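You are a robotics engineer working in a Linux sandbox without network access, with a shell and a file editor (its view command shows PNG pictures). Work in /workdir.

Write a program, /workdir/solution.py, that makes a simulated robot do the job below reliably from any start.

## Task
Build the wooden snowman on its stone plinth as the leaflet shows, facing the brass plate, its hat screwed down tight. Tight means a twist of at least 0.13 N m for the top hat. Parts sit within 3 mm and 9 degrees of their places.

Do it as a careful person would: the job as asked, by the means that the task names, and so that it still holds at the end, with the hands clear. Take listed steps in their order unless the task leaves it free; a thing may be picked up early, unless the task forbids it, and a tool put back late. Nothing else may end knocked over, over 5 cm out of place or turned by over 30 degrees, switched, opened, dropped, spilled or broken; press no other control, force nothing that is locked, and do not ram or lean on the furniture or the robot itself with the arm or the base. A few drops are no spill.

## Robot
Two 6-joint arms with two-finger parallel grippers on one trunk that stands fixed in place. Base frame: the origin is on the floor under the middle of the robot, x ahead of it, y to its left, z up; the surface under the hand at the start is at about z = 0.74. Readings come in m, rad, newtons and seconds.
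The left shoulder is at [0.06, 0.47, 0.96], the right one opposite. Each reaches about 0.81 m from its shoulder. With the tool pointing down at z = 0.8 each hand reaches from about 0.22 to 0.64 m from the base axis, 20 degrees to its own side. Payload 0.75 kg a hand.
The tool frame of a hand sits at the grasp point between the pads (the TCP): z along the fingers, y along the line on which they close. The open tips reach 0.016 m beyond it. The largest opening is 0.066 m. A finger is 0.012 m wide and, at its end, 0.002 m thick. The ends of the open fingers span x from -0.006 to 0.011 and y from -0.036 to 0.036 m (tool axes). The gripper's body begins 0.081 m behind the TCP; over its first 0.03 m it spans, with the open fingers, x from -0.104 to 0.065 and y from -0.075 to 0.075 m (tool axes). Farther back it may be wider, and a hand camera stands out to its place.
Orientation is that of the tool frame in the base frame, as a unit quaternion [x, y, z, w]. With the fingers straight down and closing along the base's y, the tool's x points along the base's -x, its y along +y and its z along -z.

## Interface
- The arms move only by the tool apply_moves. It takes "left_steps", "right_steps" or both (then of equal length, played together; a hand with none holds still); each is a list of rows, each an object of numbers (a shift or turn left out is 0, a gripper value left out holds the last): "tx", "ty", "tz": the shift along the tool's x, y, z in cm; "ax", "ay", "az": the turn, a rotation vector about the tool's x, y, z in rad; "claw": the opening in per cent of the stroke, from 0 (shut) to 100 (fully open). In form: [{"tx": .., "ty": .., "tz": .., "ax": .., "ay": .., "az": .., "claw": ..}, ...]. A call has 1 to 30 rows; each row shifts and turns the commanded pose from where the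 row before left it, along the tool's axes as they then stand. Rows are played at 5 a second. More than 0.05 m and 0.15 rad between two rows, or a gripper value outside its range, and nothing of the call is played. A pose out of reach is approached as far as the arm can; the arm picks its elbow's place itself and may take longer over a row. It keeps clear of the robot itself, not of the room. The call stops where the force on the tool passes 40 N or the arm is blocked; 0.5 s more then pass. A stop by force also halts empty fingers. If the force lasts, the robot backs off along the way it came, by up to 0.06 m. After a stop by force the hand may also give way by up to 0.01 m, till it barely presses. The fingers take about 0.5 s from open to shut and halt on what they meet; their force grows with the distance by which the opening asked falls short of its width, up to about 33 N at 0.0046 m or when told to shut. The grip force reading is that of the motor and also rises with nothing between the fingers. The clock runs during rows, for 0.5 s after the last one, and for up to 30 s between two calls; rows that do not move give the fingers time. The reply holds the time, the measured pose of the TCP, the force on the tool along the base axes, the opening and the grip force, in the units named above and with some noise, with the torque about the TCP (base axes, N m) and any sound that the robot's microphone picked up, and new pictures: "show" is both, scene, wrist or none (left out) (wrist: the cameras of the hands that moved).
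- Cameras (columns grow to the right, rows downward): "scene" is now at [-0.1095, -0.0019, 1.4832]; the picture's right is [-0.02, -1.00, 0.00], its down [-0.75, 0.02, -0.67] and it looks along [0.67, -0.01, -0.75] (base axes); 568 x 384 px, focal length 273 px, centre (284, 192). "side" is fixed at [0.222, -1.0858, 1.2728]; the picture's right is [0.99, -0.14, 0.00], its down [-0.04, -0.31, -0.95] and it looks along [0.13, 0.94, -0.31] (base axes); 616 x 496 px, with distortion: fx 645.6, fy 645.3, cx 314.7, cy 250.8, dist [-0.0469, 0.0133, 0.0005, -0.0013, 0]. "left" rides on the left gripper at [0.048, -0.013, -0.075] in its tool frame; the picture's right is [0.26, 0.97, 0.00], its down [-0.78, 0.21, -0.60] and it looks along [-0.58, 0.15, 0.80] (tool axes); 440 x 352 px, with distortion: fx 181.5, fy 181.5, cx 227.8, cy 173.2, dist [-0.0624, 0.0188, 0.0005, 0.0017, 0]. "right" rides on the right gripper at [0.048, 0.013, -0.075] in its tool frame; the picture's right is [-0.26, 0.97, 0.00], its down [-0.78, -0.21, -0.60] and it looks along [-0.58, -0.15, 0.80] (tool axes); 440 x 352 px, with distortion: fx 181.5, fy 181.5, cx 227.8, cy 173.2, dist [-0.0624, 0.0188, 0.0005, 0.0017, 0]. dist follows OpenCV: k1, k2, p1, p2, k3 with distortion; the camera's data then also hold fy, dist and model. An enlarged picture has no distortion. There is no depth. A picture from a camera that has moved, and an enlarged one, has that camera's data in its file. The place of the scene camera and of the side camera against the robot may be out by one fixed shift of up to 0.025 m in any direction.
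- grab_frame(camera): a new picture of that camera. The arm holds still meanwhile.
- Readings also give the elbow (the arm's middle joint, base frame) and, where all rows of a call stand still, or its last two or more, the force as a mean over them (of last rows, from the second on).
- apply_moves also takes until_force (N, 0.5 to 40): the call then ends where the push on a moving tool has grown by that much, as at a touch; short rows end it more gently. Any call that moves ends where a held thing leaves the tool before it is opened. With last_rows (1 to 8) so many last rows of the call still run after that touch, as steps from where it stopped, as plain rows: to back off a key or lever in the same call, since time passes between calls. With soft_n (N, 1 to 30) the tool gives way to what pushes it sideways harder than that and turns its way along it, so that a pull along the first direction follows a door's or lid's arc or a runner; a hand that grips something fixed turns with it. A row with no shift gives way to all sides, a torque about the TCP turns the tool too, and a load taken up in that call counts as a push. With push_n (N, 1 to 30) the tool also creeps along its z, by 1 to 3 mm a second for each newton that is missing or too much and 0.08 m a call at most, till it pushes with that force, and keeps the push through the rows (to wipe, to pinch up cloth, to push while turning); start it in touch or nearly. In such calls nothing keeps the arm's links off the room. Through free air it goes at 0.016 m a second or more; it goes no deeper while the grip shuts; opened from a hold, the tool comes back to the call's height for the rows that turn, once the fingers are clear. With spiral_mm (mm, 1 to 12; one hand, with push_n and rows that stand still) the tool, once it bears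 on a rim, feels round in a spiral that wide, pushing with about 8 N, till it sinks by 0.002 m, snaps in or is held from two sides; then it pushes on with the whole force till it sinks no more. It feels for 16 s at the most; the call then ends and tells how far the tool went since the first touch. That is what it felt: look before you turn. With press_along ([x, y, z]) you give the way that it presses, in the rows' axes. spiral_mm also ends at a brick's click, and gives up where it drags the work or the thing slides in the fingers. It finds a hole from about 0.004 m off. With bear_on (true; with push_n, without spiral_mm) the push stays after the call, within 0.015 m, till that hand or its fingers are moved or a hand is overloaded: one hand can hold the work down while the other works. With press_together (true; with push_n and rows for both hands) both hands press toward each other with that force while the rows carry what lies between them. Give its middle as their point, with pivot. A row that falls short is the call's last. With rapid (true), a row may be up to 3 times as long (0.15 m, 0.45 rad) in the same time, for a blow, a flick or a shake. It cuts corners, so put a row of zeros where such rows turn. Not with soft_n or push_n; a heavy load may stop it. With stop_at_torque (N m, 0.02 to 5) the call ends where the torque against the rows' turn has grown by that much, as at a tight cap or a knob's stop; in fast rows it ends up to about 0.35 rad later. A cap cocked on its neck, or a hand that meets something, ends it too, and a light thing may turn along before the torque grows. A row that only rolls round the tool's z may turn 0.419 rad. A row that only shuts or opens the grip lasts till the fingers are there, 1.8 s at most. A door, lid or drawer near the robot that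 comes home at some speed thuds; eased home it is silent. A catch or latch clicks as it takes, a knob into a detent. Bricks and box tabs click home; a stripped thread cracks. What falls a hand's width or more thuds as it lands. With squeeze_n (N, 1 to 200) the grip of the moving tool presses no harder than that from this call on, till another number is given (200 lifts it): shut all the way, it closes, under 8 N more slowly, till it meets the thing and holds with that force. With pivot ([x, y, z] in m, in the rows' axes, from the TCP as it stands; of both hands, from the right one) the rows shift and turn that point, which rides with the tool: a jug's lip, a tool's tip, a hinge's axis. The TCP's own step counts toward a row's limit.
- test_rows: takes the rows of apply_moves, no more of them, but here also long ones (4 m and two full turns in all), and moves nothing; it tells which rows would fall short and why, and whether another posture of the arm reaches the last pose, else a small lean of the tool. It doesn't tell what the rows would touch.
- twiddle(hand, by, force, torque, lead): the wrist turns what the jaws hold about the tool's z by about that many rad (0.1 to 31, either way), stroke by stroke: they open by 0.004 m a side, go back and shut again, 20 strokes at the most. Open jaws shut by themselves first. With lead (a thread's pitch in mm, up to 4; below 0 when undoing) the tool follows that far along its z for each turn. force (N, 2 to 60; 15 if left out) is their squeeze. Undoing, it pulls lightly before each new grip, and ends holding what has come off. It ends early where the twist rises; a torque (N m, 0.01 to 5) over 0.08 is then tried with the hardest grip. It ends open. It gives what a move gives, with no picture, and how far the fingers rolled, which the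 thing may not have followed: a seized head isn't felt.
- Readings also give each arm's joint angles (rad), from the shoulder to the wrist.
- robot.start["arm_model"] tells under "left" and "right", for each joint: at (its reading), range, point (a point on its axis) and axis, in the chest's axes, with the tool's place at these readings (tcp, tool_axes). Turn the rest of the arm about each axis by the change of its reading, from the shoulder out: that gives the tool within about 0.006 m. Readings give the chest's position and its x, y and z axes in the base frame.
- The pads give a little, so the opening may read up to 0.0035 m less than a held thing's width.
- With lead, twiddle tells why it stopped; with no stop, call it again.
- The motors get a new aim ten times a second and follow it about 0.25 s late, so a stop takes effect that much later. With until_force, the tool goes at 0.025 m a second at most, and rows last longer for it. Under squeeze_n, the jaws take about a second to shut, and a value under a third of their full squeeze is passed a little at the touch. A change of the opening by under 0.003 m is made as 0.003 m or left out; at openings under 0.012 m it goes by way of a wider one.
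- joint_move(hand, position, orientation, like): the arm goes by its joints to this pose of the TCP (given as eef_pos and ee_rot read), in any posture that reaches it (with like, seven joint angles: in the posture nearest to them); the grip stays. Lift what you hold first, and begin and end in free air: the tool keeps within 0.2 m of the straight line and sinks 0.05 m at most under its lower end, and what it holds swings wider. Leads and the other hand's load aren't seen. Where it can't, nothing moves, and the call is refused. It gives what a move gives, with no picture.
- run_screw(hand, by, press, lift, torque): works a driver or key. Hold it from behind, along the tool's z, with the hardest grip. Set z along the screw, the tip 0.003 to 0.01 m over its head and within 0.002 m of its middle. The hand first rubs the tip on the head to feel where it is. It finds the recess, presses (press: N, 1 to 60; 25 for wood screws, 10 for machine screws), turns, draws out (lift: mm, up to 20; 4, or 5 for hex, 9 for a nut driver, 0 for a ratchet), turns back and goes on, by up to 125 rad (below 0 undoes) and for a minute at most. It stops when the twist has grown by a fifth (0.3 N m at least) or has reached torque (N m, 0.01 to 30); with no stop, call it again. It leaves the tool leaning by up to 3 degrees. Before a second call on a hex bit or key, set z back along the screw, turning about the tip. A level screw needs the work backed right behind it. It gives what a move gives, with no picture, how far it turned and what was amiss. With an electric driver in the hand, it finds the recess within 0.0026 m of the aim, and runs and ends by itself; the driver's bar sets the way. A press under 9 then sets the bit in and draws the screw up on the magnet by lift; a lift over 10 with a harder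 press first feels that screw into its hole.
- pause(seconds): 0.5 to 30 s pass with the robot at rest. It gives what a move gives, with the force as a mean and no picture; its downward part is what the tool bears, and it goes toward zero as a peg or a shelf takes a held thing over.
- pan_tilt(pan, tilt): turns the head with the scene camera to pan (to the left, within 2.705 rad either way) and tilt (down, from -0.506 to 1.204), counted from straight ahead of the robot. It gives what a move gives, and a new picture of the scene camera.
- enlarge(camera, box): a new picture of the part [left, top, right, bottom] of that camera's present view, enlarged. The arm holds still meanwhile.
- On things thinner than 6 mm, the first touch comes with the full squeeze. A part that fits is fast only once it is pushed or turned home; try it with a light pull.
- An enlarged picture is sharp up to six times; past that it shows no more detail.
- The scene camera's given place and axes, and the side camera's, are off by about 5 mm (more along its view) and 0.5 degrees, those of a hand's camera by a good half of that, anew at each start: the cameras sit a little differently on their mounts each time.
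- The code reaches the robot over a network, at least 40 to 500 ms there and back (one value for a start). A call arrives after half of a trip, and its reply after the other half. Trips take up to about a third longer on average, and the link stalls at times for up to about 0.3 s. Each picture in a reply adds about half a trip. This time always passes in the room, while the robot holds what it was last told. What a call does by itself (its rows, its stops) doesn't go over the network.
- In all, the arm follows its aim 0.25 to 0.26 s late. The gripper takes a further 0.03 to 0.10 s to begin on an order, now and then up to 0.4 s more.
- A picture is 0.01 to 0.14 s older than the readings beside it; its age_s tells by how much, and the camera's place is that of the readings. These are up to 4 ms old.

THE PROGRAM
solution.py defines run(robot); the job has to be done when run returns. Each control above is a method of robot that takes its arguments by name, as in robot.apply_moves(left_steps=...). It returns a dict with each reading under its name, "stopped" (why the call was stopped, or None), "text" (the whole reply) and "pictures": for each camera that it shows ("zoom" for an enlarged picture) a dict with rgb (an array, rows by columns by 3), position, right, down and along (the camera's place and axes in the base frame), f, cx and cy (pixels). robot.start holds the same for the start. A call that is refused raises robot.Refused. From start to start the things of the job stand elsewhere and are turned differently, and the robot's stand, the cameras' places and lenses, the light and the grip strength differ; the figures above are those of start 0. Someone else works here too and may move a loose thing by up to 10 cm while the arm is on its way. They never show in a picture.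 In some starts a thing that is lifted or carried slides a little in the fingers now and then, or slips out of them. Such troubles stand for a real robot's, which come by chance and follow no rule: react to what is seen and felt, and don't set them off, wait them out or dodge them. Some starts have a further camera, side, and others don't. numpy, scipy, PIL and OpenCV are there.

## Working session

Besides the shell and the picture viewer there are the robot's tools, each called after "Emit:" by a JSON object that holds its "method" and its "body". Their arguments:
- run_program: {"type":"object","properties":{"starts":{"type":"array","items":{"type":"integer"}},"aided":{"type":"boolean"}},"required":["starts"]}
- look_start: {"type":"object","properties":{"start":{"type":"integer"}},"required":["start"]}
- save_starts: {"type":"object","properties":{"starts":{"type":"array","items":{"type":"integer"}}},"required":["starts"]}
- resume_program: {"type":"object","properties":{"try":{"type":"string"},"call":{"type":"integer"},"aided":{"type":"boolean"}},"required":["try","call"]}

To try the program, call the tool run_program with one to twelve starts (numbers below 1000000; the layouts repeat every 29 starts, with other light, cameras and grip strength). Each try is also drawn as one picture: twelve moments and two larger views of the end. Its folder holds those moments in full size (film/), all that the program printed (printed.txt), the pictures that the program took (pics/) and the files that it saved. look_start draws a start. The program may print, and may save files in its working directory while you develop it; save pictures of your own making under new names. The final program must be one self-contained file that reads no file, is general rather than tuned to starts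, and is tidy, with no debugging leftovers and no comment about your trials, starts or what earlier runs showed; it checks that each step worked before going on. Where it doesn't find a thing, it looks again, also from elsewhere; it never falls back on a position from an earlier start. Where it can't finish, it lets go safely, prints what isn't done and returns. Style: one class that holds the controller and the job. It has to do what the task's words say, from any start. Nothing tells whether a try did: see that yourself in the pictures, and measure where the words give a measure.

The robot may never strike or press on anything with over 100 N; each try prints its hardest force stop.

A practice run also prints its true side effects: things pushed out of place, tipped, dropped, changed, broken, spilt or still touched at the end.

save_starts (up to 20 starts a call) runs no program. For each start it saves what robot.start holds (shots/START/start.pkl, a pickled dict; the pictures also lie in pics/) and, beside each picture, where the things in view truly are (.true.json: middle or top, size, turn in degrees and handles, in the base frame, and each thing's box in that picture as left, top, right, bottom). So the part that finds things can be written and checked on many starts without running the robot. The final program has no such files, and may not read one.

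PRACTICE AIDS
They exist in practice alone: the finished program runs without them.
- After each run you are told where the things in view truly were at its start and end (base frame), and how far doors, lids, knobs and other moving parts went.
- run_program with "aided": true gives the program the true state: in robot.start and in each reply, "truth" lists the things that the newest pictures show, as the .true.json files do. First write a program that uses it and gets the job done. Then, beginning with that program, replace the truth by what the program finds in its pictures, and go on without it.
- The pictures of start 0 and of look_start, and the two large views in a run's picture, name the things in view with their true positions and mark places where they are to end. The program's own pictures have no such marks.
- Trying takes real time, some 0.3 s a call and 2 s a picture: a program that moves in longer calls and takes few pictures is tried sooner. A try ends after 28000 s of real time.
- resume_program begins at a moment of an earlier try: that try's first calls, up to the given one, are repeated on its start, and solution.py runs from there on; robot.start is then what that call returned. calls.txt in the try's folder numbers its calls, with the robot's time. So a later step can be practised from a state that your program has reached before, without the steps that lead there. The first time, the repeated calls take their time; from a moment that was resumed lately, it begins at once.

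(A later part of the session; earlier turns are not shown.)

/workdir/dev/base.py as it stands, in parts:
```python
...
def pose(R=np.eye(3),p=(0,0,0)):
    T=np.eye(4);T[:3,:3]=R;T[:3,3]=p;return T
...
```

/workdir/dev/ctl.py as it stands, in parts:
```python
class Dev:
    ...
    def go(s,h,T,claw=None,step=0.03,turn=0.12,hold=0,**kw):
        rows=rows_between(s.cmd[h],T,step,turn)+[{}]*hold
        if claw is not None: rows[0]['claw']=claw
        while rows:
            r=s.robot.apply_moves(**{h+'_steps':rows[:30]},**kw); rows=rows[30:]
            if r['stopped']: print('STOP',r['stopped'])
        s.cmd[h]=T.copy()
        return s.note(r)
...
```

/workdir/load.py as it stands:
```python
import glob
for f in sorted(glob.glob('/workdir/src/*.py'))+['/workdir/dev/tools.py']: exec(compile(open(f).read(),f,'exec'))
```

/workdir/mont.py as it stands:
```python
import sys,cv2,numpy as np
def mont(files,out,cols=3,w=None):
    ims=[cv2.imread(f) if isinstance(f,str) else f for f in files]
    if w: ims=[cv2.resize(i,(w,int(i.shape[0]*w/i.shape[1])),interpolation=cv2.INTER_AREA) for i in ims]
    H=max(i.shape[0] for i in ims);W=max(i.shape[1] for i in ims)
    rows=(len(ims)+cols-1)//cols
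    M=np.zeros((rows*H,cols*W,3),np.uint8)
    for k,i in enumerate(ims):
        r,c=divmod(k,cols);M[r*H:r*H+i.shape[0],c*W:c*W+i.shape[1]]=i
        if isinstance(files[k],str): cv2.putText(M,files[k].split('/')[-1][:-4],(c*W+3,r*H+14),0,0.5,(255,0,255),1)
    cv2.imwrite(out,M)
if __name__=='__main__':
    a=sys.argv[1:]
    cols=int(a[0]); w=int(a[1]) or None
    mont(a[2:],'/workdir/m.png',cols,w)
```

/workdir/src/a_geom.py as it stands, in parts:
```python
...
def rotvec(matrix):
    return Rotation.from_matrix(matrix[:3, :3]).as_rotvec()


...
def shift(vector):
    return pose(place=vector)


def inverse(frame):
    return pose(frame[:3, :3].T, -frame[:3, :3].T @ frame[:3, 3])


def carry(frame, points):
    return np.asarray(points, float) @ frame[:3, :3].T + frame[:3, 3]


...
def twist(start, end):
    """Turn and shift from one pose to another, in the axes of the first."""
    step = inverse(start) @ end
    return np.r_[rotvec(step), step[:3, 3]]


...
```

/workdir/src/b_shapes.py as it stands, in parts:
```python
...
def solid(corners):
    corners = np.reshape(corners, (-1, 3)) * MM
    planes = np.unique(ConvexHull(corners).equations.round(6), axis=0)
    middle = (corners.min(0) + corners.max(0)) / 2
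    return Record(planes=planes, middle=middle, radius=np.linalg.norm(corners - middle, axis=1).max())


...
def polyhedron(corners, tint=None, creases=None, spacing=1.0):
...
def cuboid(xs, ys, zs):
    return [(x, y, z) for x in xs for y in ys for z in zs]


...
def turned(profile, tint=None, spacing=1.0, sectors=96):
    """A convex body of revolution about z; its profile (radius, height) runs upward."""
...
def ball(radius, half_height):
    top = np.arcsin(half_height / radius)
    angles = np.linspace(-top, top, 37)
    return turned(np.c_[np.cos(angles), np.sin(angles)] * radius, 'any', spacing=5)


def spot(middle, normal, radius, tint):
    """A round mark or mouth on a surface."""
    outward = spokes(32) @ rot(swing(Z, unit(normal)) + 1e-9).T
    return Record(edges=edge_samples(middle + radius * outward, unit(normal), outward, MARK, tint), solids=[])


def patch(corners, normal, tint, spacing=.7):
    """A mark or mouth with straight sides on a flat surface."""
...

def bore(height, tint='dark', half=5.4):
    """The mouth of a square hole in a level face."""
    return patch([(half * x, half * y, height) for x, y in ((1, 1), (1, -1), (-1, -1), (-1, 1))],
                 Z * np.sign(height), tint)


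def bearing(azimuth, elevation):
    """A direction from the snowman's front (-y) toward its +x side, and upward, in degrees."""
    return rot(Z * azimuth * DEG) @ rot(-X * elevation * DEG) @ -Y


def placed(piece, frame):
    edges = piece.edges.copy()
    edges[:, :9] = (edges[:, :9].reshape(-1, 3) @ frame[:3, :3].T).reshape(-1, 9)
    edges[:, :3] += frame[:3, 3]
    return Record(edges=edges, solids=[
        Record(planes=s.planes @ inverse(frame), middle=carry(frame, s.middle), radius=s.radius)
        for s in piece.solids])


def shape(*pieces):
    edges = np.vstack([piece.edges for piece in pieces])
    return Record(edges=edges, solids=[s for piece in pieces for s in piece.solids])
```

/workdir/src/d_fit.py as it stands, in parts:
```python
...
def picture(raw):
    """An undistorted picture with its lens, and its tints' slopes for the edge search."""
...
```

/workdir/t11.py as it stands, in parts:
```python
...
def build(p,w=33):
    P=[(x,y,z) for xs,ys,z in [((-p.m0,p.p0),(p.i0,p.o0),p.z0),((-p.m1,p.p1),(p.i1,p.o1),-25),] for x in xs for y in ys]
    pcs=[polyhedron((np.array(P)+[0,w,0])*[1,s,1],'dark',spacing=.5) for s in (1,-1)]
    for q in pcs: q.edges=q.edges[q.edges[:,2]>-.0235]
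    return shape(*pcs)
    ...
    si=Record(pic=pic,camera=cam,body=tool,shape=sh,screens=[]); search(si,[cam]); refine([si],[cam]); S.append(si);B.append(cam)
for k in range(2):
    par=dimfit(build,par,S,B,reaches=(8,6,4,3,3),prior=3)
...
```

View /workdir/m.png

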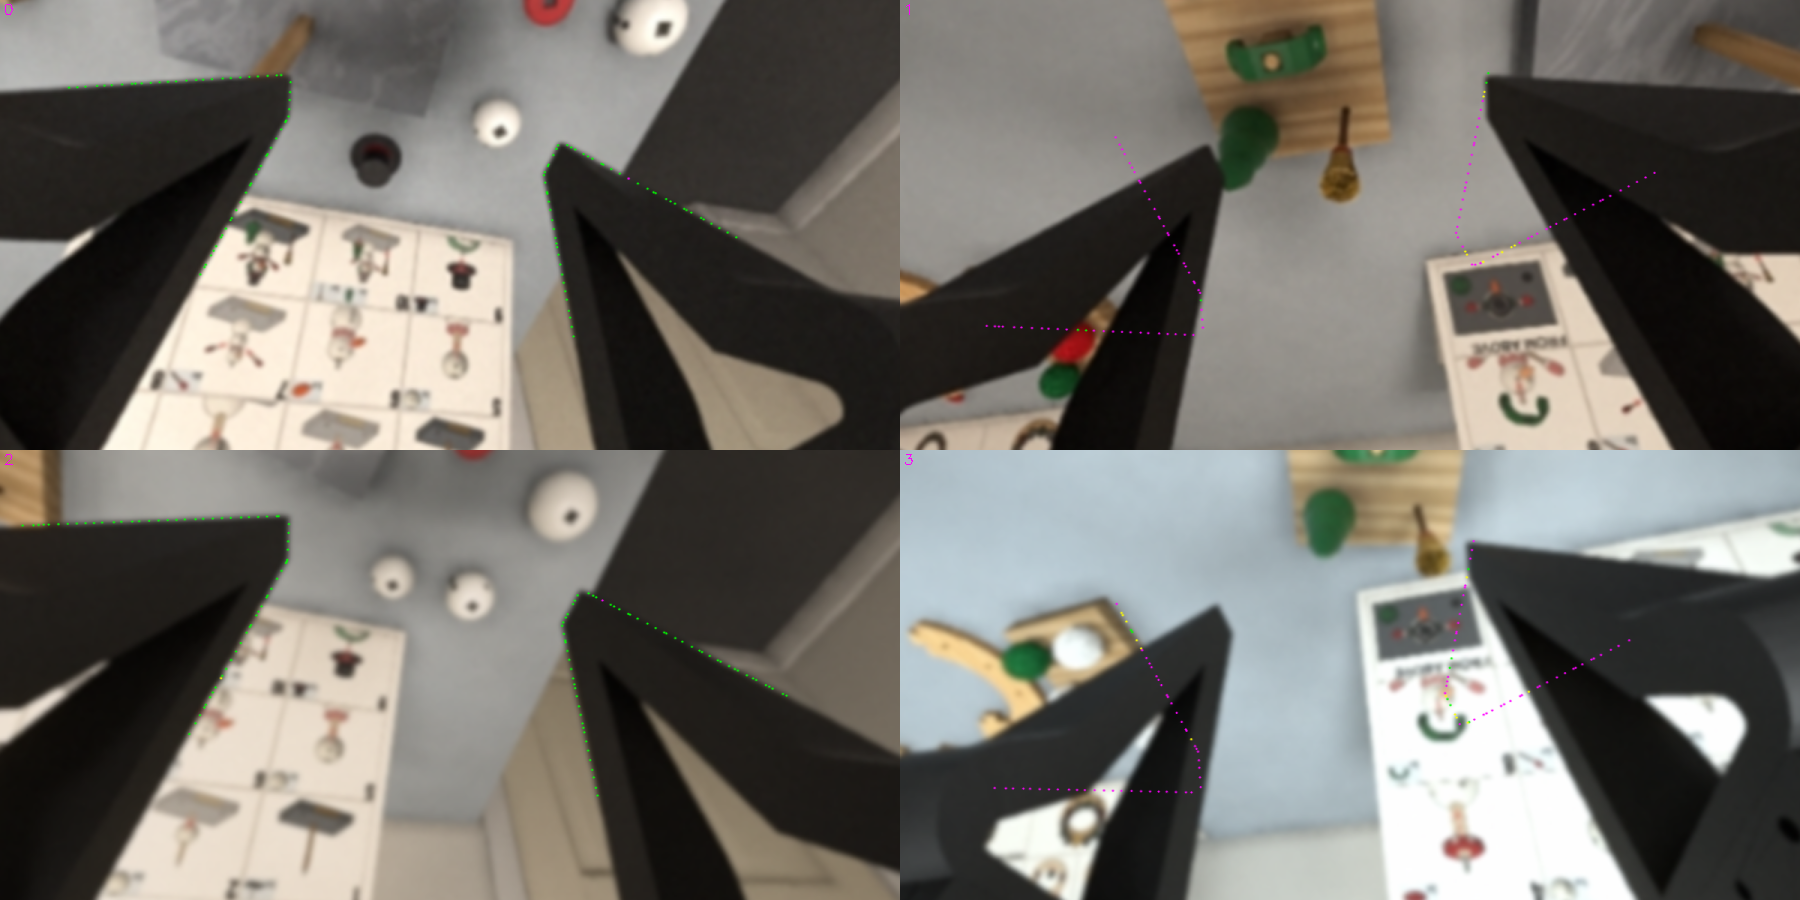

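```bash
cd /workdir; cat > src/e_arm.py <<'E'


# ---------------------------------------------------------------- the arms

SIDES = {'left': 1, 'right': -1}
LIMITS = np.array([(-3.05, 3.05), (-1.81, 1.22), (.04, 3.1), (-3.05, 3.05), (.1, 2.19), (-3.05, 3.05)])
UPPER_ARM, FOREARM, HAND = np.array([.05955, 0, .3]), .3, .19974


def shoulder(side):
    return np.array([.06, .47 * side, .96])


def chain(side, joints):
    """The frames after each joint, the last one at the tool, and the joints' axes."""
    axes = np.array([-side * Z, Y, Y, -side * X, Y, -side * X])
    links = [shoulder(side), 0 * X, UPPER_ARM, FOREARM * X, 0 * X, 0 * X]
    frames = [np.eye(4)]
    for link, axis, angle in zip(links, axes, joints - np.array([0, 0, np.pi / 2, 0, 0, 0])):
        frames.append(frames[-1] @ pose(axis * angle, link))
    frames = np.array(frames[1:] + [frames[-1] @ pose(Y * np.pi / 2, HAND * X)])
    return frames, np.einsum('nij,nj->ni', frames[:6, :3, :3], axes)


def tool_at(side, joints):
    return chain(side, joints)[0][-1]


def joint_rates(side, joints, frame):
    """The twist of a frame that rides on the hand for each joint's turn: 6 x joints."""
    frames, axes = chain(side, joints)
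    return np.hstack([axes @ frame[:3, :3], np.cross(axes, frame[:3, 3] - frames[:6, :3, 3]) @ frame[:3, :3]]).T


def joints_for(side, tools):
    """The joints for one or many tool poses, elbow up and wrist bent; nan where out of reach."""
    wrist = tools[..., :3, 3] - HAND * tools[..., :3, 2] - shoulder(side)
    out, up, upper = np.hypot(wrist[..., 0], wrist[..., 1]), wrist[..., 2], np.linalg.norm(UPPER_ARM)
    waist, span = np.arctan2(wrist[..., 1], wrist[..., 0]), np.hypot(out, up)
    with np.errstate(invalid='ignore'):
        rise = np.arctan2(up, out) + np.arccos((upper ** 2 + span ** 2 - FOREARM ** 2) / (2 * upper * span))
    lean = np.arctan2(UPPER_ARM[2], UPPER_ARM[0]) - rise
    dip = np.arctan2(upper * np.sin(rise) - up, out - upper * np.cos(rise))
    across = np.stack([-np.sin(waist), np.cos(waist), 0 * waist], -1)
    ahead = np.stack([np.cos(waist) * np.cos(dip), np.sin(waist) * np.cos(dip), -np.sin(dip)], -1)
    seen = np.stack([ahead, across, np.cross(ahead, across)], -2) @ tools[..., :3, :3]
    return np.stack([-side * waist, lean, dip + np.pi / 2 - lean,
                     -side * np.arctan2(seen[..., 1, 2], -seen[..., 2, 2]),
                     np.arccos(np.clip(seen[..., 0, 2], -1, 1)),
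                     -side * np.arctan2(seen[..., 0, 1], -seen[..., 0, 0])], -1)
E
cat > t12.py <<'E'
exec(open('load.py').read())
import importlib.util
B={}; exec(open('dev/base.py').read(),B)
rng=np.random.default_rng(0)
for s,h in ((1,'left'),(-1,'right')):
    for k in range(3):
        q=rng.uniform([-1,-.5,.8,-2.5,.3,-2.5],[1,.6,2,2.5,2,2.5])
        print(np.abs(tool_at(s,q)-B['fk'](h,q)).max(), joints_for(s,tool_at(s,q))-q, np.abs(joint_rates(s,q,tool_at(s,q))[:,1]-twist(tool_at(s,q),tool_at(s,q+[0,1e-6,0,0,0,0]))*1e6).max())
    M=[]
    for st in range(20):
        r=pickle.load(open(f'shots/{st}/start.pkl','rb'))
        m=inverse(tool_at(s,np.delete(r[h+'_joint angles'],2)))@picture(r['pictures'][h]).told
        M.append(np.r_[rotvec(m)/DEG,m[:3,3]/MM])
    print(np.mean(M,0),np.std(M,0))
E
python3 t12.py
sed -i 's/^def mount(s).*/def mount(s):\n    r=pickle.load(open("shots\/0\/start.pkl","rb")); h="left" if s>0 else "right"; return inverse(tool_at(s,np.delete(r[h+"_joint angles"],2)))@picture(r["pictures"][h]).told/' t11.py; python3 t11.py
```

```text
5.551115123125783e-17 [-0. -0.  0.  0.  0.  0.] 2.9243207079476807e-07
1.1102230246251565e-16 [-0.  0. -0.  0. -0.  0.] 2.523626960165143e-07
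0.0 [-0. -0.  0.  0. -0. -0.] 1.724282336634797e-07
[-31.1967 -24.0036  72.3952  48.2384 -12.8897 -74.8314] [0.0463 0.0635 0.0758 0.5915 0.5494 0.2964]
5.551115123125783e-17 [-0.  0. -0.  0. -0. -0.] 2.8408176871996815e-07
1.1102230246251565e-16 [ 0. -0.  0.  0.  0.  0.] 1.8271821286552914e-07
2.7755575615628914e-17 [ 0.  0. -0. -0.  0.  0.] 2.139604624029623e-07
[-25.7064 -33.4013 100.8397  48.1831  12.8052 -74.2485] [0.0785 0.0544 0.037  0.3832 0.308  0.3866]
m0=-0.01(0.84) p0=9.54(0.70) i0=-0.66(0.52) o0=1.29(0.60) z0=14.19(1.46) m1=13.68(1.27) p1=17.86(0.51) i1=3.01(0.65) o1=17.16(1.24)
m0=-1.31(0.84) p0=10.60(0.70) i0=-1.42(0.52) o0=0.52(0.60) z0=12.13(1.46) m1=11.73(1.27) p1=18.46(0.51) i1=2.09(0.65) o1=15.66(1.24)
[ 0.0535 -0.0126 -0.1063 -1.101   0.8699  0.8882] [0.1269 0.1069 0.2028 2.0154 1.5727 2.4732]
[ 0.0287  0.0118  0.0131  0.9465 -0.0142 -0.7625] [0.1163 0.1168 0.1421 2.4472 1.4273 3.0973]
[1.0, 0.97, 0.99, 1.0, 0.99, 0.99, 0.98, 1.0, 0.98, 1.0, 0.98, 0.99, 1.0, 1.0, 0.99, 0.96, 0.98, 1.0, 1.0, 1.0, 0.97, 1.0, 1.0, 0.99, 0.97, 0.98, 0.97, 0.96, 0.99, 1.0, 0.98, 1.0, 0.97, 1.0, 1.0, 1.0, 0.92, 1.0, 0.95, 0.99]
```

```bash
cd /workdir; sed -i 's/par=dict(m0=5.*/par=dict(m0=1.5,p0=8.3,o0=2.3,m1=16.4,p1=17.1,i1=4.3,o1=19)/; s/(p.i0,p.o0),p.z0)/(0,p.o0),16)/; s/for k in range(2)/for k in range(1)/' t11.py; python3 t11.py; cat dev/rect.py; ls runs/008_start0/pics/*.png | wc -l; python3 - <<'E'
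import json,glob
for st in (3,4,12,1,9):
    tr={}
    for f in glob.glob(f'/workdir/shots/{st}/pics/*.true.json'):
        for t in json.load(open(f))['things']: tr[t['name']]=t
    print(st,[(n,t['centre'],t['size'],t['yaw']) for n,t in tr.items() if n.split()[-1] not in 'plinth snowball head ring band nose arm broom tree hat block'.split()])
E
```

```text
m0=0.80(0.39) p0=8.93(0.40) o0=1.98(0.27) m1=15.08(0.49) p1=17.64(0.44) i1=3.82(0.16) o1=18.54(0.70)
[ 0.0733 -0.0156 -0.104  -1.0922  0.3899  0.894 ] [0.132  0.1161 0.2006 2.0909 1.6467 2.5898]
[ 0.0063  0.0154  0.0072  0.9858  0.494  -0.8191] [0.1151 0.125  0.1469 2.5539 1.4974 3.234 ]
[1.0, 0.97, 0.98, 1.0, 0.98, 0.99, 0.99, 1.0, 0.99, 0.98, 0.99, 0.98, 1.0, 0.99, 0.99, 0.96, 0.99, 1.0, 1.0, 1.0, 0.97, 1.0, 0.99, 0.99, 0.97, 0.99, 0.97, 0.96, 0.99, 1.0, 0.98, 1.0, 0.98, 1.0, 1.0, 1.0, 0.92, 0.99, 0.96, 0.99]
import sys; sys.path.insert(0,'/workdir/dev'); sys.path.insert(0,'/workdir')
from base import *
from mont import mont
def rect(p,T,o,u,v,ur,vr,sc,grid=5):
    us=np.arange(ur[0],ur[1],1/sc); vs=np.arange(vr[1],vr[0],-1/sc)
    U,V=np.meshgrid(us,vs); P=np.array(o)+U[...,None]*1e-3*np.array(u)+V[...,None]*1e-3*np.array(v)
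    uv=(proj(p,T,P)-0.5).astype(np.float32)
    im=cv2.remap(np.ascontiguousarray(p['rgb'][...,::-1]),uv[...,0],uv[...,1],cv2.INTER_CUBIC)
    ov=im.copy()
    for a in range(int(np.ceil(ur[0]/grid))*grid,int(ur[1])+1,grid):
        x=int(round((a-ur[0])*sc)); cv2.line(ov,(x,0),(x,im.shape[0]),(255,255,0),1)
        if a%(2*grid)==0: cv2.putText(im,str(a),(x+1,10),0,0.35,(255,0,255),1); cv2.putText(ov,str(a),(x+1,10),0,0.35,(255,0,255),1)
    for a in range(int(np.ceil(vr[0]/grid))*grid,int(vr[1])+1,grid):
        y=int(round((vr[1]-a)*sc)); cv2.line(ov,(0,y),(im.shape[1],y),(255,255,0),1)
        if a%(2*grid)==0: cv2.putText(im,str(a),(1,y-1),0,0.35,(255,0,255),1); cv2.putText(ov,str(a),(1,y-1),0,0.35,(255,0,255),1)
    return cv2.addWeighted(im,0.7,ov,0.3,0)
29
3 [('leaflet', [0.625, -0.026, 0.873], [0.42, 0.193, 0.265], -94.0), ('big white pom-pom', [0.48, -0.507, 0.778], [0.04, 0.04, 0.052], -90.0), ('big red pom-pom', [0.545, -0.507, 0.778], [0.04, 0.04, 0.052], -90.0)]
4 [('big white pom-pom', [0.53, -0.657, 0.778], [0.04, 0.04, 0.052], -90.0), ('leaflet', [0.725, -0.125, 0.873], [0.42, 0.193, 0.265], -102.0), ('big red pom-pom', [0.595, -0.657, 0.778], [0.04, 0.04, 0.052], -90.0)]
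12 [('big white pom-pom', [0.53, -0.457, 0.778], [0.04, 0.04, 0.052], -90.0), ('big red pom-pom', [0.595, -0.457, 0.778], [0.04, 0.04, 0.052], -90.0), ('leaflet', [0.72, 0.106, 0.873], [0.42, 0.193, 0.265], -97.0)]
1 [('leaflet', [0.683, -0.089, 0.873], [0.42, 0.193, 0.265], -94.0)]
9 []
```

```bash
cd /workdir; python3 - <<'E'
s=open('src/b_shapes.py').read()
s=s.replace("def bore(height, tint='dark', half=5.4):","def bore(height, tint='dark', half=5.27):")
s=s.replace("""    planes = np.unique(ConvexHull(corners).equations.round(6), axis=0)
    middle = (corners.min(0) + corners.max(0)) / 2
    return Record(planes=planes, middle=middle, radius=np.linalg.norm(corners - middle, axis=1).max())
""","""    hull, middle = ConvexHull(corners), (corners.min(0) + corners.max(0)) / 2
    return Record(planes=np.unique(hull.equations.round(6), axis=0), facets=corners[hull.simplices],
                  middle=middle, radius=np.linalg.norm(corners - middle, axis=1).max())
""")
s=s.replace("""def placed(piece, frame):
    edges = piece.edges.copy()
    edges[:, :9] = (edges[:, :9].reshape(-1, 3) @ frame[:3, :3].T).reshape(-1, 9)
    edges[:, :3] += frame[:3, 3]
    return Record(edges=edges, solids=[
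        Record(planes=s.planes @ inverse(frame), middle=carry(frame, s.middle), radius=s.radius)
        for s in piece.solids])
""","""def at(place, turn=(0, 0, 0)):
    \"\"\"A pose from a place in mm and a rotation vector in degrees.\"\"\"
    return pose(np.multiply(turn, DEG), np.multiply(place, MM))


def solids_at(piece, frame):
    back = inverse(frame)
    return [Record(planes=s.planes @ back, facets=carry(frame, s.facets), middle=carry(frame, s.middle),
                   radius=s.radius) for s in piece.solids]


def placed(piece, frame):
    edges = piece.edges.copy()
    edges[:, :9] = (edges[:, :9].reshape(-1, 3) @ frame[:3, :3].T).reshape(-1, 9)
    edges[:, :3] += frame[:3, 3]
    return Record(edges=edges, solids=solids_at(piece, frame))


def skin(piece, spacing):
    \"\"\"Points all over the surface of a piece's solids, about so far apart.\"\"\"
    points = []
    for facet in np.vstack([s.facets for s in piece.solids]):
        count = 1 + int(np.ptp(facet, axis=0).max() * 1.5 / spacing)
        shares = np.array([(i, j, count - i - j) for i in range(count + 1) for j in range(count + 1 - i)])
        points.append(shares @ facet / count)
    points = np.vstack([s.facets.reshape(-1, 3) for s in piece.solids] + points)
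    return points[np.unique(points // spacing, axis=0, return_index=True)[1]]


def gaps(points, solids, limit=.05):
    \"\"\"How far each point lies from the nearest of the solids, at least; below zero inside one.\"\"\"
    result = np.full(len(points), limit)
    low, high = points.min(0), points.max(0)
    for item in solids:
        if np.linalg.norm(item.middle - np.clip(item.middle, low, high)) < item.radius + limit:
            near = np.flatnonzero(((points - item.middle) ** 2).sum(1) < (item.radius + limit) ** 2)
            result[near] = np.minimum(result[near], (points[near] @ item.planes[:, :3].T + item.planes[:, 3]).max(1))
    return result
""")
open('src/b_shapes.py','w').write(s)
E
cat > src/c_parts.py <<'E'


# ---------------------------------------------------------------- the kit
# The plinth's frame has its front, with the brass plate, toward -y. A peg's frame lies at its tip.

TABLE = .74
POST, SOCKET = np.array([0, 14, 0]), np.array([68, -34, 30])
ARM_RISE, NOSE_RISE = 30, 10


def earmuff_side(side):
    bends = [[(12, 0), (12, 4), (22, -.5), (19.5, -3.5)], [(19.5, -3.5), (22, -.5), (26.5, -8.5), (23, -10.3)]]
    return [*[polyhedron([(side * x, y, z) for x, z in bend for y in (-10, 10)], 'green') for bend in bends],
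            placed(turned([(11, 22), (11, 28)], 'green'), at((0, 0, -18), 90 * side * Y))]


SHAPES = {
    'plinth': shape(
        polyhedron(cuboid((-100, 100), (-65, 65), (0, 30)), 'any', 'any', 2.5),
        polyhedron(np.array(cuboid((-5, 5), (-5, 5), (30, 171)) + cuboid((-3, 3), (-3, 3), (174,))) + POST, 'wood'),
        placed(turned([(2.5, 174), (2.5, 188.5)]), at(POST)),
        *[spot(SOCKET * (side, 1, 1), Z, radius, tint)
          for side in (-1, 1) for radius, tint in ((3, 'dark'), (6.3, 'wood'))],
        patch([(-45, -65.5, 6), (45, -65.5, 6), (45, -65.5, 24), (-45, -65.5, 24)], -Y, 'wood', 2)),
    'block': shape(
        polyhedron(cuboid((-65, 65), (-110, 110), (0, 24)), 'wood', 'any', 2.5),
        polyhedron(cuboid((-47, -23), (-92, -72), (24, 58)), 'any'),
        polyhedron(cuboid((-8, 8), (15, 35), (24, 56)))),
    'large': shape(ball(29, 26), bore(26), bore(-26)),
    'buttoned': shape(
        ball(24.5, 21.5), bore(21.5), bore(-21.5),
        *[spot(24.3 * bearing(90 * side, ARM_RISE), bearing(90 * side, ARM_RISE), 3.2, 'dark') for side in (-1, 1)],
        *[spot(24.5 * bearing(0, rise), bearing(0, rise), 3.5, 'dark') for rise in (-22, .5, 23)]),
    'head': shape(
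        ball(21, 18), bore(18), bore(-18), spot(20.8 * bearing(0, NOSE_RISE), bearing(0, NOSE_RISE), 2.9, 'dark'),
        *[spot(21 * bearing(25.3 * side, 27.6), bearing(25.3 * side, 27.6), 2.5, 'dark') for side in (-1, 1)]),
    'scarf': shape(turned([(16.3, -4.5), (18.9, -2.5), (18.9, 2.5), (16.3, 4.5)], 'red'),
                   bore(4.5, 'any'), bore(-4.5, 'any')),
    'hat': shape(turned([(25, 0), (25, 3.5)], 'dark'), turned([(14.3, 3.5), (15.9, 32)], 'dark')),
    'earmuffs': shape(polyhedron(cuboid((-12, 12), (-10, 10), (0, 4)), 'green'), bore(4, 'any'),
                      *earmuff_side(1), *earmuff_side(-1)),
    'arm': shape(
        turned([(2.2, 0), (2.95, 1), (2.95, 37.2)], 'dark'), turned([(6, 37.2), (6, 42.4)]),
        turned([(5.2, 42.4), (7.05, 47), (7.05, 57.1), (5, 61.75), (1, 64)], 'red')),
    'nose': shape(
        turned([(2, 0), (2.7, 1), (2.7, 10)], 'dark'),
        turned([(6.1, 10), (6.4, 12), (5.9, 24), (1.6, 42)], 'red')),
    'broom': shape(
        turned([(2.2, 0), (2.9, 1), (2.9, 83)], 'dark'),
        turned([(5.9, 83), (6.5, 93)], 'red'), turned([(6.5, 93), (10.9, 119)], 'wood')),
    'tree': shape(
        turned([(2.2, 0), (3, 1), (3, 15)], 'dark'), turned([(6, 15), (6, 23.8)], 'dark'),
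        turned([(17, 23.8), (20.8, 26.1), (20.8, 33.4), (12.6, 48.4)], 'green'),
        turned([(13.2, 48.4), (16.2, 50.2), (16.2, 57.3), (9.6, 73)], 'green'),
        turned([(9.3, 73), (11.6, 74.2), (11.6, 81), (.9, 99)], 'green')),
}


def grips(height, width, leans, depth=8, spins=range(0, 360, 15), best=15, cost=0.0):
    """Tool poses in a part's frame that pinch its axis at a height, `depth` beyond the TCP.

    A lean tips the tool from along the axis (0) so that the camera looks at the lower end."""
    return [Record(tool=at((0, 0, height), spin * Z) @ pose(-lean * DEG * Y) @ at((3, 0, depth), 180 * Y),
                   width=width * MM, lean=lean, cost=cost + ((lean - best) / 35) ** 2)
            for lean in leans for spin in spins]


def part(kind, holds, seat, entry, turns=1, home=None, bed=None):
    """A part's grips, its place on the plinth and how far it runs in there, how many turns about its
    axis look alike, and for a trimming its place on the block and how deep it sits there."""
    return Record(shape=SHAPES[kind], kind=kind, grips=holds, seat=seat, entry=entry * MM, turns=turns,
                  home=home, bed=(bed or 0) * MM)


def arm_part(side):
    seat = at(POST + 103.5 * Z + 11.5 * bearing(90 * side, ARM_RISE), side * (90 - ARM_RISE) * Y)
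    return part('arm', grips(52, 14, range(-10, 71, 10), best=25), seat, 13, home=at((35 * side, -25, 12)), bed=12)


ROUND = 24
PARTS = {
    'large ball': part('large', grips(0, 58, range(0, 56, 5), best=40), at(POST + 56 * Z), 158.5, 4),
    'buttoned ball': part('buttoned', grips(0, 49, range(-20, 51, 10)), at(POST + 103.5 * Z), 106.5),
    'scarf': part('scarf', grips(0, 37.8, range(-10, 41, 10), 13, best=5), at(POST + 129.5 * Z), 63.5, 4),
    'head': part('head', grips(0, 42, range(-20, 51, 10)), at(POST + 152 * Z), 54.5),
    'nose': part('nose', grips(20, 12.4, range(-10, 101, 10), 9, best=30),
                 at(POST + 152 * Z + 10.8 * bearing(0, NOSE_RISE), (90 - NOSE_RISE) * X), 10, ROUND,
                 at((-35, -83.3, 47.8), 90 * X), 9),
    'left arm': arm_part(1),
    'right arm': arm_part(-1),
    'earmuffs': part('earmuffs', grips(-17, 57, range(-20, 61, 10), 9, (90, 270))
                     + grips(2, 20, range(-20, 41, 10), 14, (0, 180), cost=2),
                     at(POST + 170 * Z), 18.5, 2, at((0, 25, 56)), 30),
    'hat': part('hat', grips(18, 30.5, range(-10, 31, 5), 6, best=0), at(POST + 174 * Z), 14.5, ROUND),
    'tree': part('tree', grips(77.5, 23.2, range(-10, 81, 10), best=35)
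                 + grips(54, 32.4, range(-10, 81, 10), best=35), at(SOCKET - 15 * Z), 15, ROUND, at((35, 80, 9)), 15),
    'broom': part('broom', grips(88, 12.4, range(30, 91, 10), best=40), at(SOCKET * (-1, 1, 1) - 18 * Z), 18, ROUND,
                  at((-35, 80, 6)), 18),
}


# ---------------------------------------------------------------- the hand

FINGER = [(16, -.8, 8.9, 0, 2), (-25, -15.1, 17.6, 3.8, 18.5), (-50, -25, 29, 6, 27), (-81, -25, 22, 6, 27)]


def finger_corners(levels):
    return [(x, y, z) for z, back, front, inner, outer in levels for x in (back, front) for y in (inner, outer)]


def both_fingers(piece, width):
    """A finger and its mirror image, so far apart."""
    return shape(*[placed(piece, np.diag([1, side, 1, 1]) @ shift(Y * width / 2)) for side in (1, -1)])


FINGER_TIP = polyhedron(finger_corners(FINGER[:2]), 'dark', spacing=.5)
FINGER_TIP.edges = FINGER_TIP.edges[FINGER_TIP.edges[:, 2] > -23 * MM]
WHOLE_FINGER = shape(*[polyhedron(finger_corners(FINGER[i:i + 2])) for i in range(3)])
PALM = shape(polyhedron(cuboid((-37, 37), (-75, 75), (-135, -81))),
             polyhedron(cuboid((-104, -37), (-35, 35), (-135, -81))),
             polyhedron(cuboid((37, 65), (-26, 26), (-111, -65))),
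             polyhedron(cuboid((-40, 40), (-40, 40), (-240, -135))))
FINGER_SKIN, PALM_SKIN = skin(WHOLE_FINGER, 5 * MM), skin(PALM, 15 * MM)
E
cat > dev/lay.py <<'E'
import json,glob
NAMES={'large snowball':'large ball','buttoned snowball':'buttoned ball','scarf ring':'scarf','snowman head':'head','top hat':'hat','stone plinth':'plinth','trimmings block':'block','leaflet':'leaflet'}
def frames_from_truth(things):
    F={}
    for t in things:
        n=NAMES.get(t['name'])
        if n:
            c=np.array(t['centre']); c[2]=TABLE+{'large ball':.026,'buttoned ball':.0215,'scarf':.0045,'head':.018}.get(n,0)
            F[n]=pose(Z*t['yaw']*DEG,c)
    return F
def layout(st):
    F=frames_from_truth([t for f in glob.glob(f'/workdir/shots/{st}/pics/*.true.json') for t in json.load(open(f))['things']])
    return F
E
echo "exec(open('/workdir/dev/lay.py').read())" >> load.py
cat > t12.py <<'E'
import time;t0=time.time()
exec(open('load.py').read())
print(time.time()-t0,len(FINGER_SKIN),len(PALM_SKIN))
g=grips(0,10,[40],8,[0])[0].tool; print(g, carry(inverse(g),[[0,0,0],[0,0,-.05]]))
for st in range(20): print(st,sorted(set(NAMES.values())-set(layout(st))),end='; ')
E
python3 t12.py
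```

```text
0.49839162826538086 536 496
[[-0.766   0.      0.6428 -0.0028]
 [ 0.      1.      0.      0.    ]
 [-0.6428  0.     -0.766   0.0081]
 [ 0.      0.      0.      1.    ]] [[0.003  0.     0.008 ]
 [0.0351 0.     0.0463]]
0 ['leaflet']; 1 []; 2 []; 3 []; 4 []; 5 ['leaflet']; 6 []; 7 []; 8 ['leaflet']; 9 ['leaflet']; 10 []; 11 ['leaflet']; 12 []; 13 []; 14 ['leaflet']; 15 ['leaflet']; 16 []; 17 ['leaflet']; 18 ['leaflet']; 19 []; 
```

```bash
cd /workdir; python3 - <<'E'
s=open('src/c_parts.py').read()
a=s.index("def grips("); b=s.index("# ---------------------------------------------------------------- the hand")
s=s[:a]+'''ROUND = 24
SPINS = np.array([pose(Z * step * 2 * np.pi / ROUND) for step in range(ROUND)])


def grips(height, width, leans, depth=8, best=15, cost=0.0, spins=range(ROUND)):
    """Ways to pinch a part's axis at a height, `depth` beyond the TCP, from each side of it.

    A lean tips the tool from along the axis (0) so that its camera looks at the part's lower end."""
    barred = np.where(np.isin(range(ROUND), spins), 0, np.inf)
    return [Record(tools=SPINS @ at((0, 0, height), -lean * Y) @ at((3, 0, depth), 180 * Y), width=width * MM,
                   costs=barred + cost + ((lean - best) / 35) ** 2) for lean in leans]


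def part(kind, holds, seat, entry, turns=1, home=None, bed=0):
    """A part's grips, its seat on the plinth and how far it runs in there, how many turns about its
    axis look alike, and for a trimming its home on the block and how deep it sits there."""
    return Record(shape=SHAPES[kind], kind=kind, grips=holds, seat=seat, entry=entry * MM, turns=turns,
                  home=home, bed=bed * MM)


def arm_part(side):
    seat = at(POST + 103.5 * Z + 11.5 * bearing(90 * side, ARM_RISE), side * (90 - ARM_RISE) * Y)
    return part('arm', grips(52, 14, range(-10, 71, 10), best=25), seat, 13, home=at((35 * side, -25, 12)), bed=12)


PARTS = {
    'large ball': part('large', grips(0, 58, range(0, 56, 5), best=30), at(POST + 56 * Z), 158.5, 4),
    'buttoned ball': part('buttoned', grips(0, 49, range(-20, 51, 10)), at(POST + 103.5 * Z), 106.5),
    'scarf': part('scarf', grips(0, 37.8, range(-10, 41, 10), 13, best=5), at(POST + 129.5 * Z), 63.5, 4),
    'head': part('head', grips(0, 42, range(-20, 51, 10)), at(POST + 152 * Z), 54.5),
    'nose': part('nose', grips(20, 12.4, range(-10, 101, 10), 9, best=30),
                 at(POST + 152 * Z + 10.8 * bearing(0, NOSE_RISE), (90 - NOSE_RISE) * X), 10, ROUND,
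                 at((-35, -83.3, 47.8), 90 * X), 9),
    'left arm': arm_part(1),
    'right arm': arm_part(-1),
    'earmuffs': part('earmuffs', grips(-17, 57, range(-20, 61, 10), 9, spins=(6, 18))
                     + grips(2, 20, range(-20, 41, 10), 14, cost=2, spins=(0, 12)),
                     at(POST + 170 * Z), 18.5, 2, at((0, 25, 56)), 30),
    'hat': part('hat', grips(18, 30.5, range(-10, 31, 5), 6, best=0), at(POST + 174 * Z), 14.5, ROUND),
    'tree': part('tree', grips(77.5, 23.2, range(-10, 81, 10), best=35) + grips(54, 32.4, range(-10, 81, 10), best=35),
                 at(SOCKET - 15 * Z), 15, ROUND, at((35, 80, 9)), 15),
    'broom': part('broom', grips(88, 12.4, range(30, 91, 10), best=40), at(SOCKET * (-1, 1, 1) - 18 * Z), 18, ROUND,
                  at((-35, 80, 6)), 18),
}


'''+s[b:]
open('src/c_parts.py','w').write(s)
E
cat > src/f_plan.py <<'E'


# ---------------------------------------------------------------- choosing grips

HOVER, STANDOFF, WIDEST = 8 * MM, 45 * MM, .066


def strain(side, tools):
    """How awkward tool poses are for an arm; infinite where it can't take them."""
    joints = joints_for(side, tools)
    span = np.linalg.norm(tools[..., :3, 3] - HAND * tools[..., :3, 2] - shoulder(side), axis=-1)
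    bend = joints[..., 4]
    cost = (np.maximum(span - .5, 0) / .07) ** 2 + (np.maximum(np.abs(bend - 1.25) - .45, 0) / .4) ** 2
    fine = ((joints > LIMITS[:, 0] + .15) & (joints < LIMITS[:, 1] - .15)).all(-1) & (span < .598)
    return np.where(fine, cost, np.inf)


def hand_gaps(tool, width, solids):
    """How near the fingers and the rest of a hand come to the solids, and to the table."""
    finger = FINGER_SKIN + Y * width / 2
    fingers, palm = carry(tool, np.vstack([finger, finger * (1, -1, 1)])), carry(tool, PALM_SKIN)
    return (min(gaps(fingers, solids, .02).min(), fingers[:, 2].min() - TABLE + 3 * MM),
            min(gaps(palm, solids, .03).min(), palm[:, 2].min() - TABLE - 8 * MM))


def crowding(tools, width, solids):
    """The cost of a hand's nearness to other things in some poses; infinite where it would touch."""
    worst = 0.0
    for tool in tools:
        fingers, palm = hand_gaps(tool, width, solids)
        if fingers < 1 * MM or palm < 7 * MM:
            return np.inf
        worst = max(worst, (max(8 * MM - fingers, 0) / (5 * MM)) ** 2 + (max(22 * MM - palm, 0) / (10 * MM)) ** 2)
    return worst


def opening(width):
    return min(width + 14 * MM, WIDEST)


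def grip_costs(side, holds, frame, run, solids, drops=(0,)):
    """For each grip and side of a part that lies at a frame and runs so far along its axis: the cost
    of taking or leaving it there, and from how high it would have to be let go."""
    costs, heights = np.full((len(holds), ROUND), np.inf), np.zeros((len(holds), ROUND))
    for row, hold in enumerate(holds):
        seated = frame @ hold.tools
        raised = frame @ shift(Z * (run + HOVER)) @ hold.tools
        ways = np.array([seated, seated @ shift(-Z * STANDOFF), raised])
        rolls = np.ptp(joints_for(side, ways), axis=0).max(-1)
        reach = np.where(rolls < 1.2, strain(side, ways).max(0), np.inf) + hold.costs / 2
        for spin in np.flatnonzero(np.isfinite(reach)):
            for drop in drops:
                low = shift(frame[:3, 2] * drop) @ seated[spin]
                way = [low, low @ shift(-Z * STANDOFF / 2), low @ shift(-Z * STANDOFF), (low + raised[spin]) / 2]
                cost = reach[spin] + crowding(way, opening(hold.width), solids) + drop / (12 * MM)
                if cost < costs[row, spin]:
                    costs[row, spin], heights[row, spin] = cost, drop
                elif np.isfinite(cost):
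                    break
    return costs, heights


def best_hops(take, leave):
    """For each turn of a part about its axis at its new place: the cheapest grip, and its cost."""
    totals = np.array([(take + np.roll(leave, -turn, axis=1)).ravel() for turn in range(ROUND)])
    return totals.min(1), np.transpose(np.unravel_index(totals.argmin(1), take.shape))
E
cat > t12.py <<'E'
exec(open('load.py').read())
for st in range(20):
    t0=time.time(); F=layout(st); fr={}
    for n,p in PARTS.items(): fr[n]=F[n] if p.home is None else F['block']@p.home
    out=[]
    for n,p in PARTS.items():
        sol=solids_at(SHAPES['plinth'],F['plinth'])+solids_at(SHAPES['block'],F['block'])+[s for m in PARTS if m!=n for s in solids_at(PARTS[m].shape,fr[m])]
        best=(np.inf,)
        for side in (1,-1):
            a,_=grip_costs(side,p.grips,fr[n],p.bed,sol)
            b,hh=grip_costs(side,p.grips,F['plinth']@p.seat,p.entry,sol,np.arange(0,.06,.008) if n=='large ball' else (0,))
            c,w=best_hops(a,b); ks=np.arange(0,ROUND,ROUND//p.turns); k=ks[c[ks].argmin()]
            if c[k]<best[0]:
                r,s=w[k]; g=p.grips[r].tools[s]
                best=(c[k],'LR'[side<0],round(np.degrees(np.arctan2(-p.grips[r].tools[0][0,2],-g[2,2]))),hh[r,(s+k)%ROUND])
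        out.append(f'{n[:5]}:'+('----' if len(best)==1 else f'{best[1]}{-best[2]}/{best[0]:.1f}'+(f'd{best[3]*1e3:.0f}' if best[3] else '')))
        fr[n]=F['plinth']@p.seat
    print(st,' '.join(out),f'{time.time()-t0:.0f}s',flush=True)
E
python3 t12.py
```

```text
0 large:L50/2.6 butto:L40/0.6 scarf:L-10/1.3 head:L20/0.1 nose:R60/2.4 left :---- right:R30/0.0 earmu:R30/4.5 hat:L20/0.4 tree:---- broom:R40/0.0 8s
1 large:R50/2.7 butto:R30/1.0 scarf:L40/4.4 head:L50/4.2 nose:R60/2.2 left :R20/0.0 right:R60/2.2 earmu:R10/1.5 hat:---- tree:R40/0.0 broom:---- 10s
2 large:L50/2.6 butto:L30/0.5 scarf:L10/0.8 head:L20/0.0 nose:L50/2.0 left :R30/0.4 right:L30/0.3 earmu:R40/6.3 hat:L15/0.2 tree:R40/0.2 broom:L60/0.9 10s
3 large:L50/2.6 butto:L30/0.7 scarf:L0/0.8 head:L20/0.0 nose:R50/2.0 left :R20/0.0 right:L30/1.0 earmu:R20/2.2 hat:L-10/0.1 tree:R40/0.0 broom:R60/1.1 11s
4 large:R55/2.8 butto:---- scarf:R40/3.7 head:L40/1.4 nose:R50/2.0 left :R20/0.0 right:R60/1.8 earmu:R20/1.5 hat:R25/1.0 tree:R40/0.0 broom:R40/0.0 10s
5 large:L50/2.6 butto:L30/0.5 scarf:L10/0.9 head:L20/1.5 nose:L50/2.0 left :R30/0.4 right:L30/0.2 earmu:---- hat:L-5/0.1 tree:R40/0.1 broom:L40/0.4 9s
6 large:L50/2.6 butto:L30/0.6 scarf:L0/0.6 head:L20/0.1 nose:L50/2.0 left :R10/0.2 right:L30/1.0 earmu:R40/4.8 hat:L-5/0.0 tree:R40/0.0 broom:L40/1.0 10s
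7 large:L50/2.6 butto:L30/0.6 scarf:L-10/1.3 head:L20/2.1 nose:R70/2.3 left :R20/0.2 right:---- earmu:R40/5.6 hat:---- tree:R40/0.0 broom:R60/1.0 8s
8 large:L35/4.1d32 butto:L40/0.6 scarf:L20/1.6 head:L30/0.2 nose:R50/2.0 left :R20/0.1 right:---- earmu:R20/1.4 hat:L25/0.6 tree:R40/0.0 broom:R50/0.3 9s
9 large:L50/2.6 butto:L30/0.5 scarf:L0/0.6 head:L10/0.0 nose:R60/2.2 left :R30/0.2 right:L30/0.3 earmu:R40/5.9 hat:L20/0.6 tree:R40/0.0 broom:L30/0.6 9s
10 large:L50/2.8 butto:L30/0.5 scarf:L0/0.6 head:L10/0.0 nose:R50/2.0 left :R20/0.0 right:L30/1.1 earmu:R20/2.2 hat:L-5/0.1 tree:R40/0.0 broom:R60/0.9 10s
11 large:L50/2.7 butto:L30/0.6 scarf:L20/1.6 head:L30/0.4 nose:R50/2.0 left :R20/0.0 right:L40/1.3 earmu:R40/4.6 hat:---- tree:R40/0.0 broom:R60/0.7 7s
12 large:L50/2.6 butto:L30/0.5 scarf:L0/0.5 head:L20/0.4 nose:R50/2.1 left :L50/4.5 right:L30/0.1 earmu:R30/2.9 hat:L-5/0.0 tree:R80/2.5 broom:R40/0.0 9s
13 large:R50/2.9 butto:L40/1.2 scarf:L30/2.9 head:L40/0.9 nose:R70/2.3 left :R20/0.0 right:R40/1.6 earmu:R10/1.5 hat:R25/2.8 tree:R40/0.0 broom:---- 9s
14 large:L50/2.6 butto:L30/0.6 scarf:L-10/1.1 head:L20/0.3 nose:L50/2.0 left :R20/0.0 right:L60/2.2 earmu:R30/1.8 hat:L15/0.3 tree:R50/0.4 broom:L40/0.8 9s
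15 large:L50/2.6 butto:L40/1.0 scarf:L20/1.6 head:L40/2.4 nose:R50/2.0 left :R20/0.1 right:L30/0.9 earmu:R40/4.5 hat:---- tree:R40/0.0 broom:R60/2.3 7s
16 large:L55/2.8 butto:L40/0.6 scarf:L-10/1.3 head:L20/0.0 nose:R50/2.1 left :---- right:R30/0.0 earmu:R30/2.1 hat:L20/0.4 tree:R40/0.3 broom:R40/0.0 8s
17 large:L50/2.6 butto:L30/0.7 scarf:L20/1.4 head:L30/0.3 nose:R60/2.2 left :---- right:R30/0.0 earmu:---- hat:L20/0.5 tree:R50/1.4 broom:R40/0.0 7s
18 large:L50/2.7 butto:---- scarf:L20/2.2 head:L30/0.3 nose:R50/2.0 left :R20/0.0 right:---- earmu:R20/1.3 hat:L25/0.7 tree:R40/0.0 broom:R50/0.1 8s
19 large:L50/2.6 butto:L30/0.5 scarf:L10/0.8 head:L20/0.1 nose:L50/2.0 left :R30/0.2 right:L30/0.4 earmu:R40/6.0 hat:L-10/0.1 tree:R40/0.1 broom:L60/1.1 10s
```

```bash
cd /workdir; python3 - <<'E'
s=open('src/c_parts.py').read()
s=s.replace("def grips(height, width, leans, depth=8, best=15, cost=0.0, spins=range(ROUND)):","def grips(height, width, leans, depth=8, best=15, cost=0.0, spins=range(ROUND), aside=0):")
s=s.replace("at((0, 0, height), -lean * Y)","at((aside, 0, height), -lean * Y)")
s=s.replace("+ grips(2, 20, range(-20, 41, 10), 14, cost=2, spins=(0, 12)),","+ grips(-1, 20, range(-10, 61, 10), 11, 30, 1, (0, 12), -18)\n                     + grips(-17, 22, range(20, 81, 10), 10, 40, 1.5, (0, 12), -25.5),")
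open('src/c_parts.py','w').write(s)
E
python3 - <<'E'
exec(open('/workdir/load.py').read())
g=grips(0,10,[40],8,aside=-18)[0].tools[0]; print(g)
E
sed -i "s/for n,p in PARTS.items():\$/for n,p in PARTS.items():\n        if n!='earmuffs':\n            fr[n]=F['plinth']@p.seat; continue/" t12.py; python3 t12.py | tr '\n' ';'
```

```text
[[-0.766   0.      0.6428 -0.0208]
 [ 0.      1.      0.      0.    ]
 [-0.6428  0.     -0.766   0.0081]
 [ 0.      0.      0.      1.    ]]
0 earmu:R40/2.0 0s;1 earmu:R30/1.4 0s;2 earmu:R50/2.3 0s;3 earmu:R20/2.2 0s;4 earmu:R40/1.4 0s;5 earmu:R50/2.6 0s;6 earmu:R40/1.8 0s;7 earmu:R50/2.1 0s;8 earmu:R20/1.4 0s;9 earmu:R50/2.4 0s;10 earmu:R30/1.8 0s;11 earmu:R40/1.7 0s;12 earmu:R30/2.9 0s;13 earmu:R40/1.4 0s;14 earmu:R30/1.8 0s;15 earmu:R40/1.7 0s;16 earmu:R30/2.1 0s;17 earmu:R50/2.7 0s;18 earmu:R20/1.3 0s;19 earmu:R50/2.1 0s;
```

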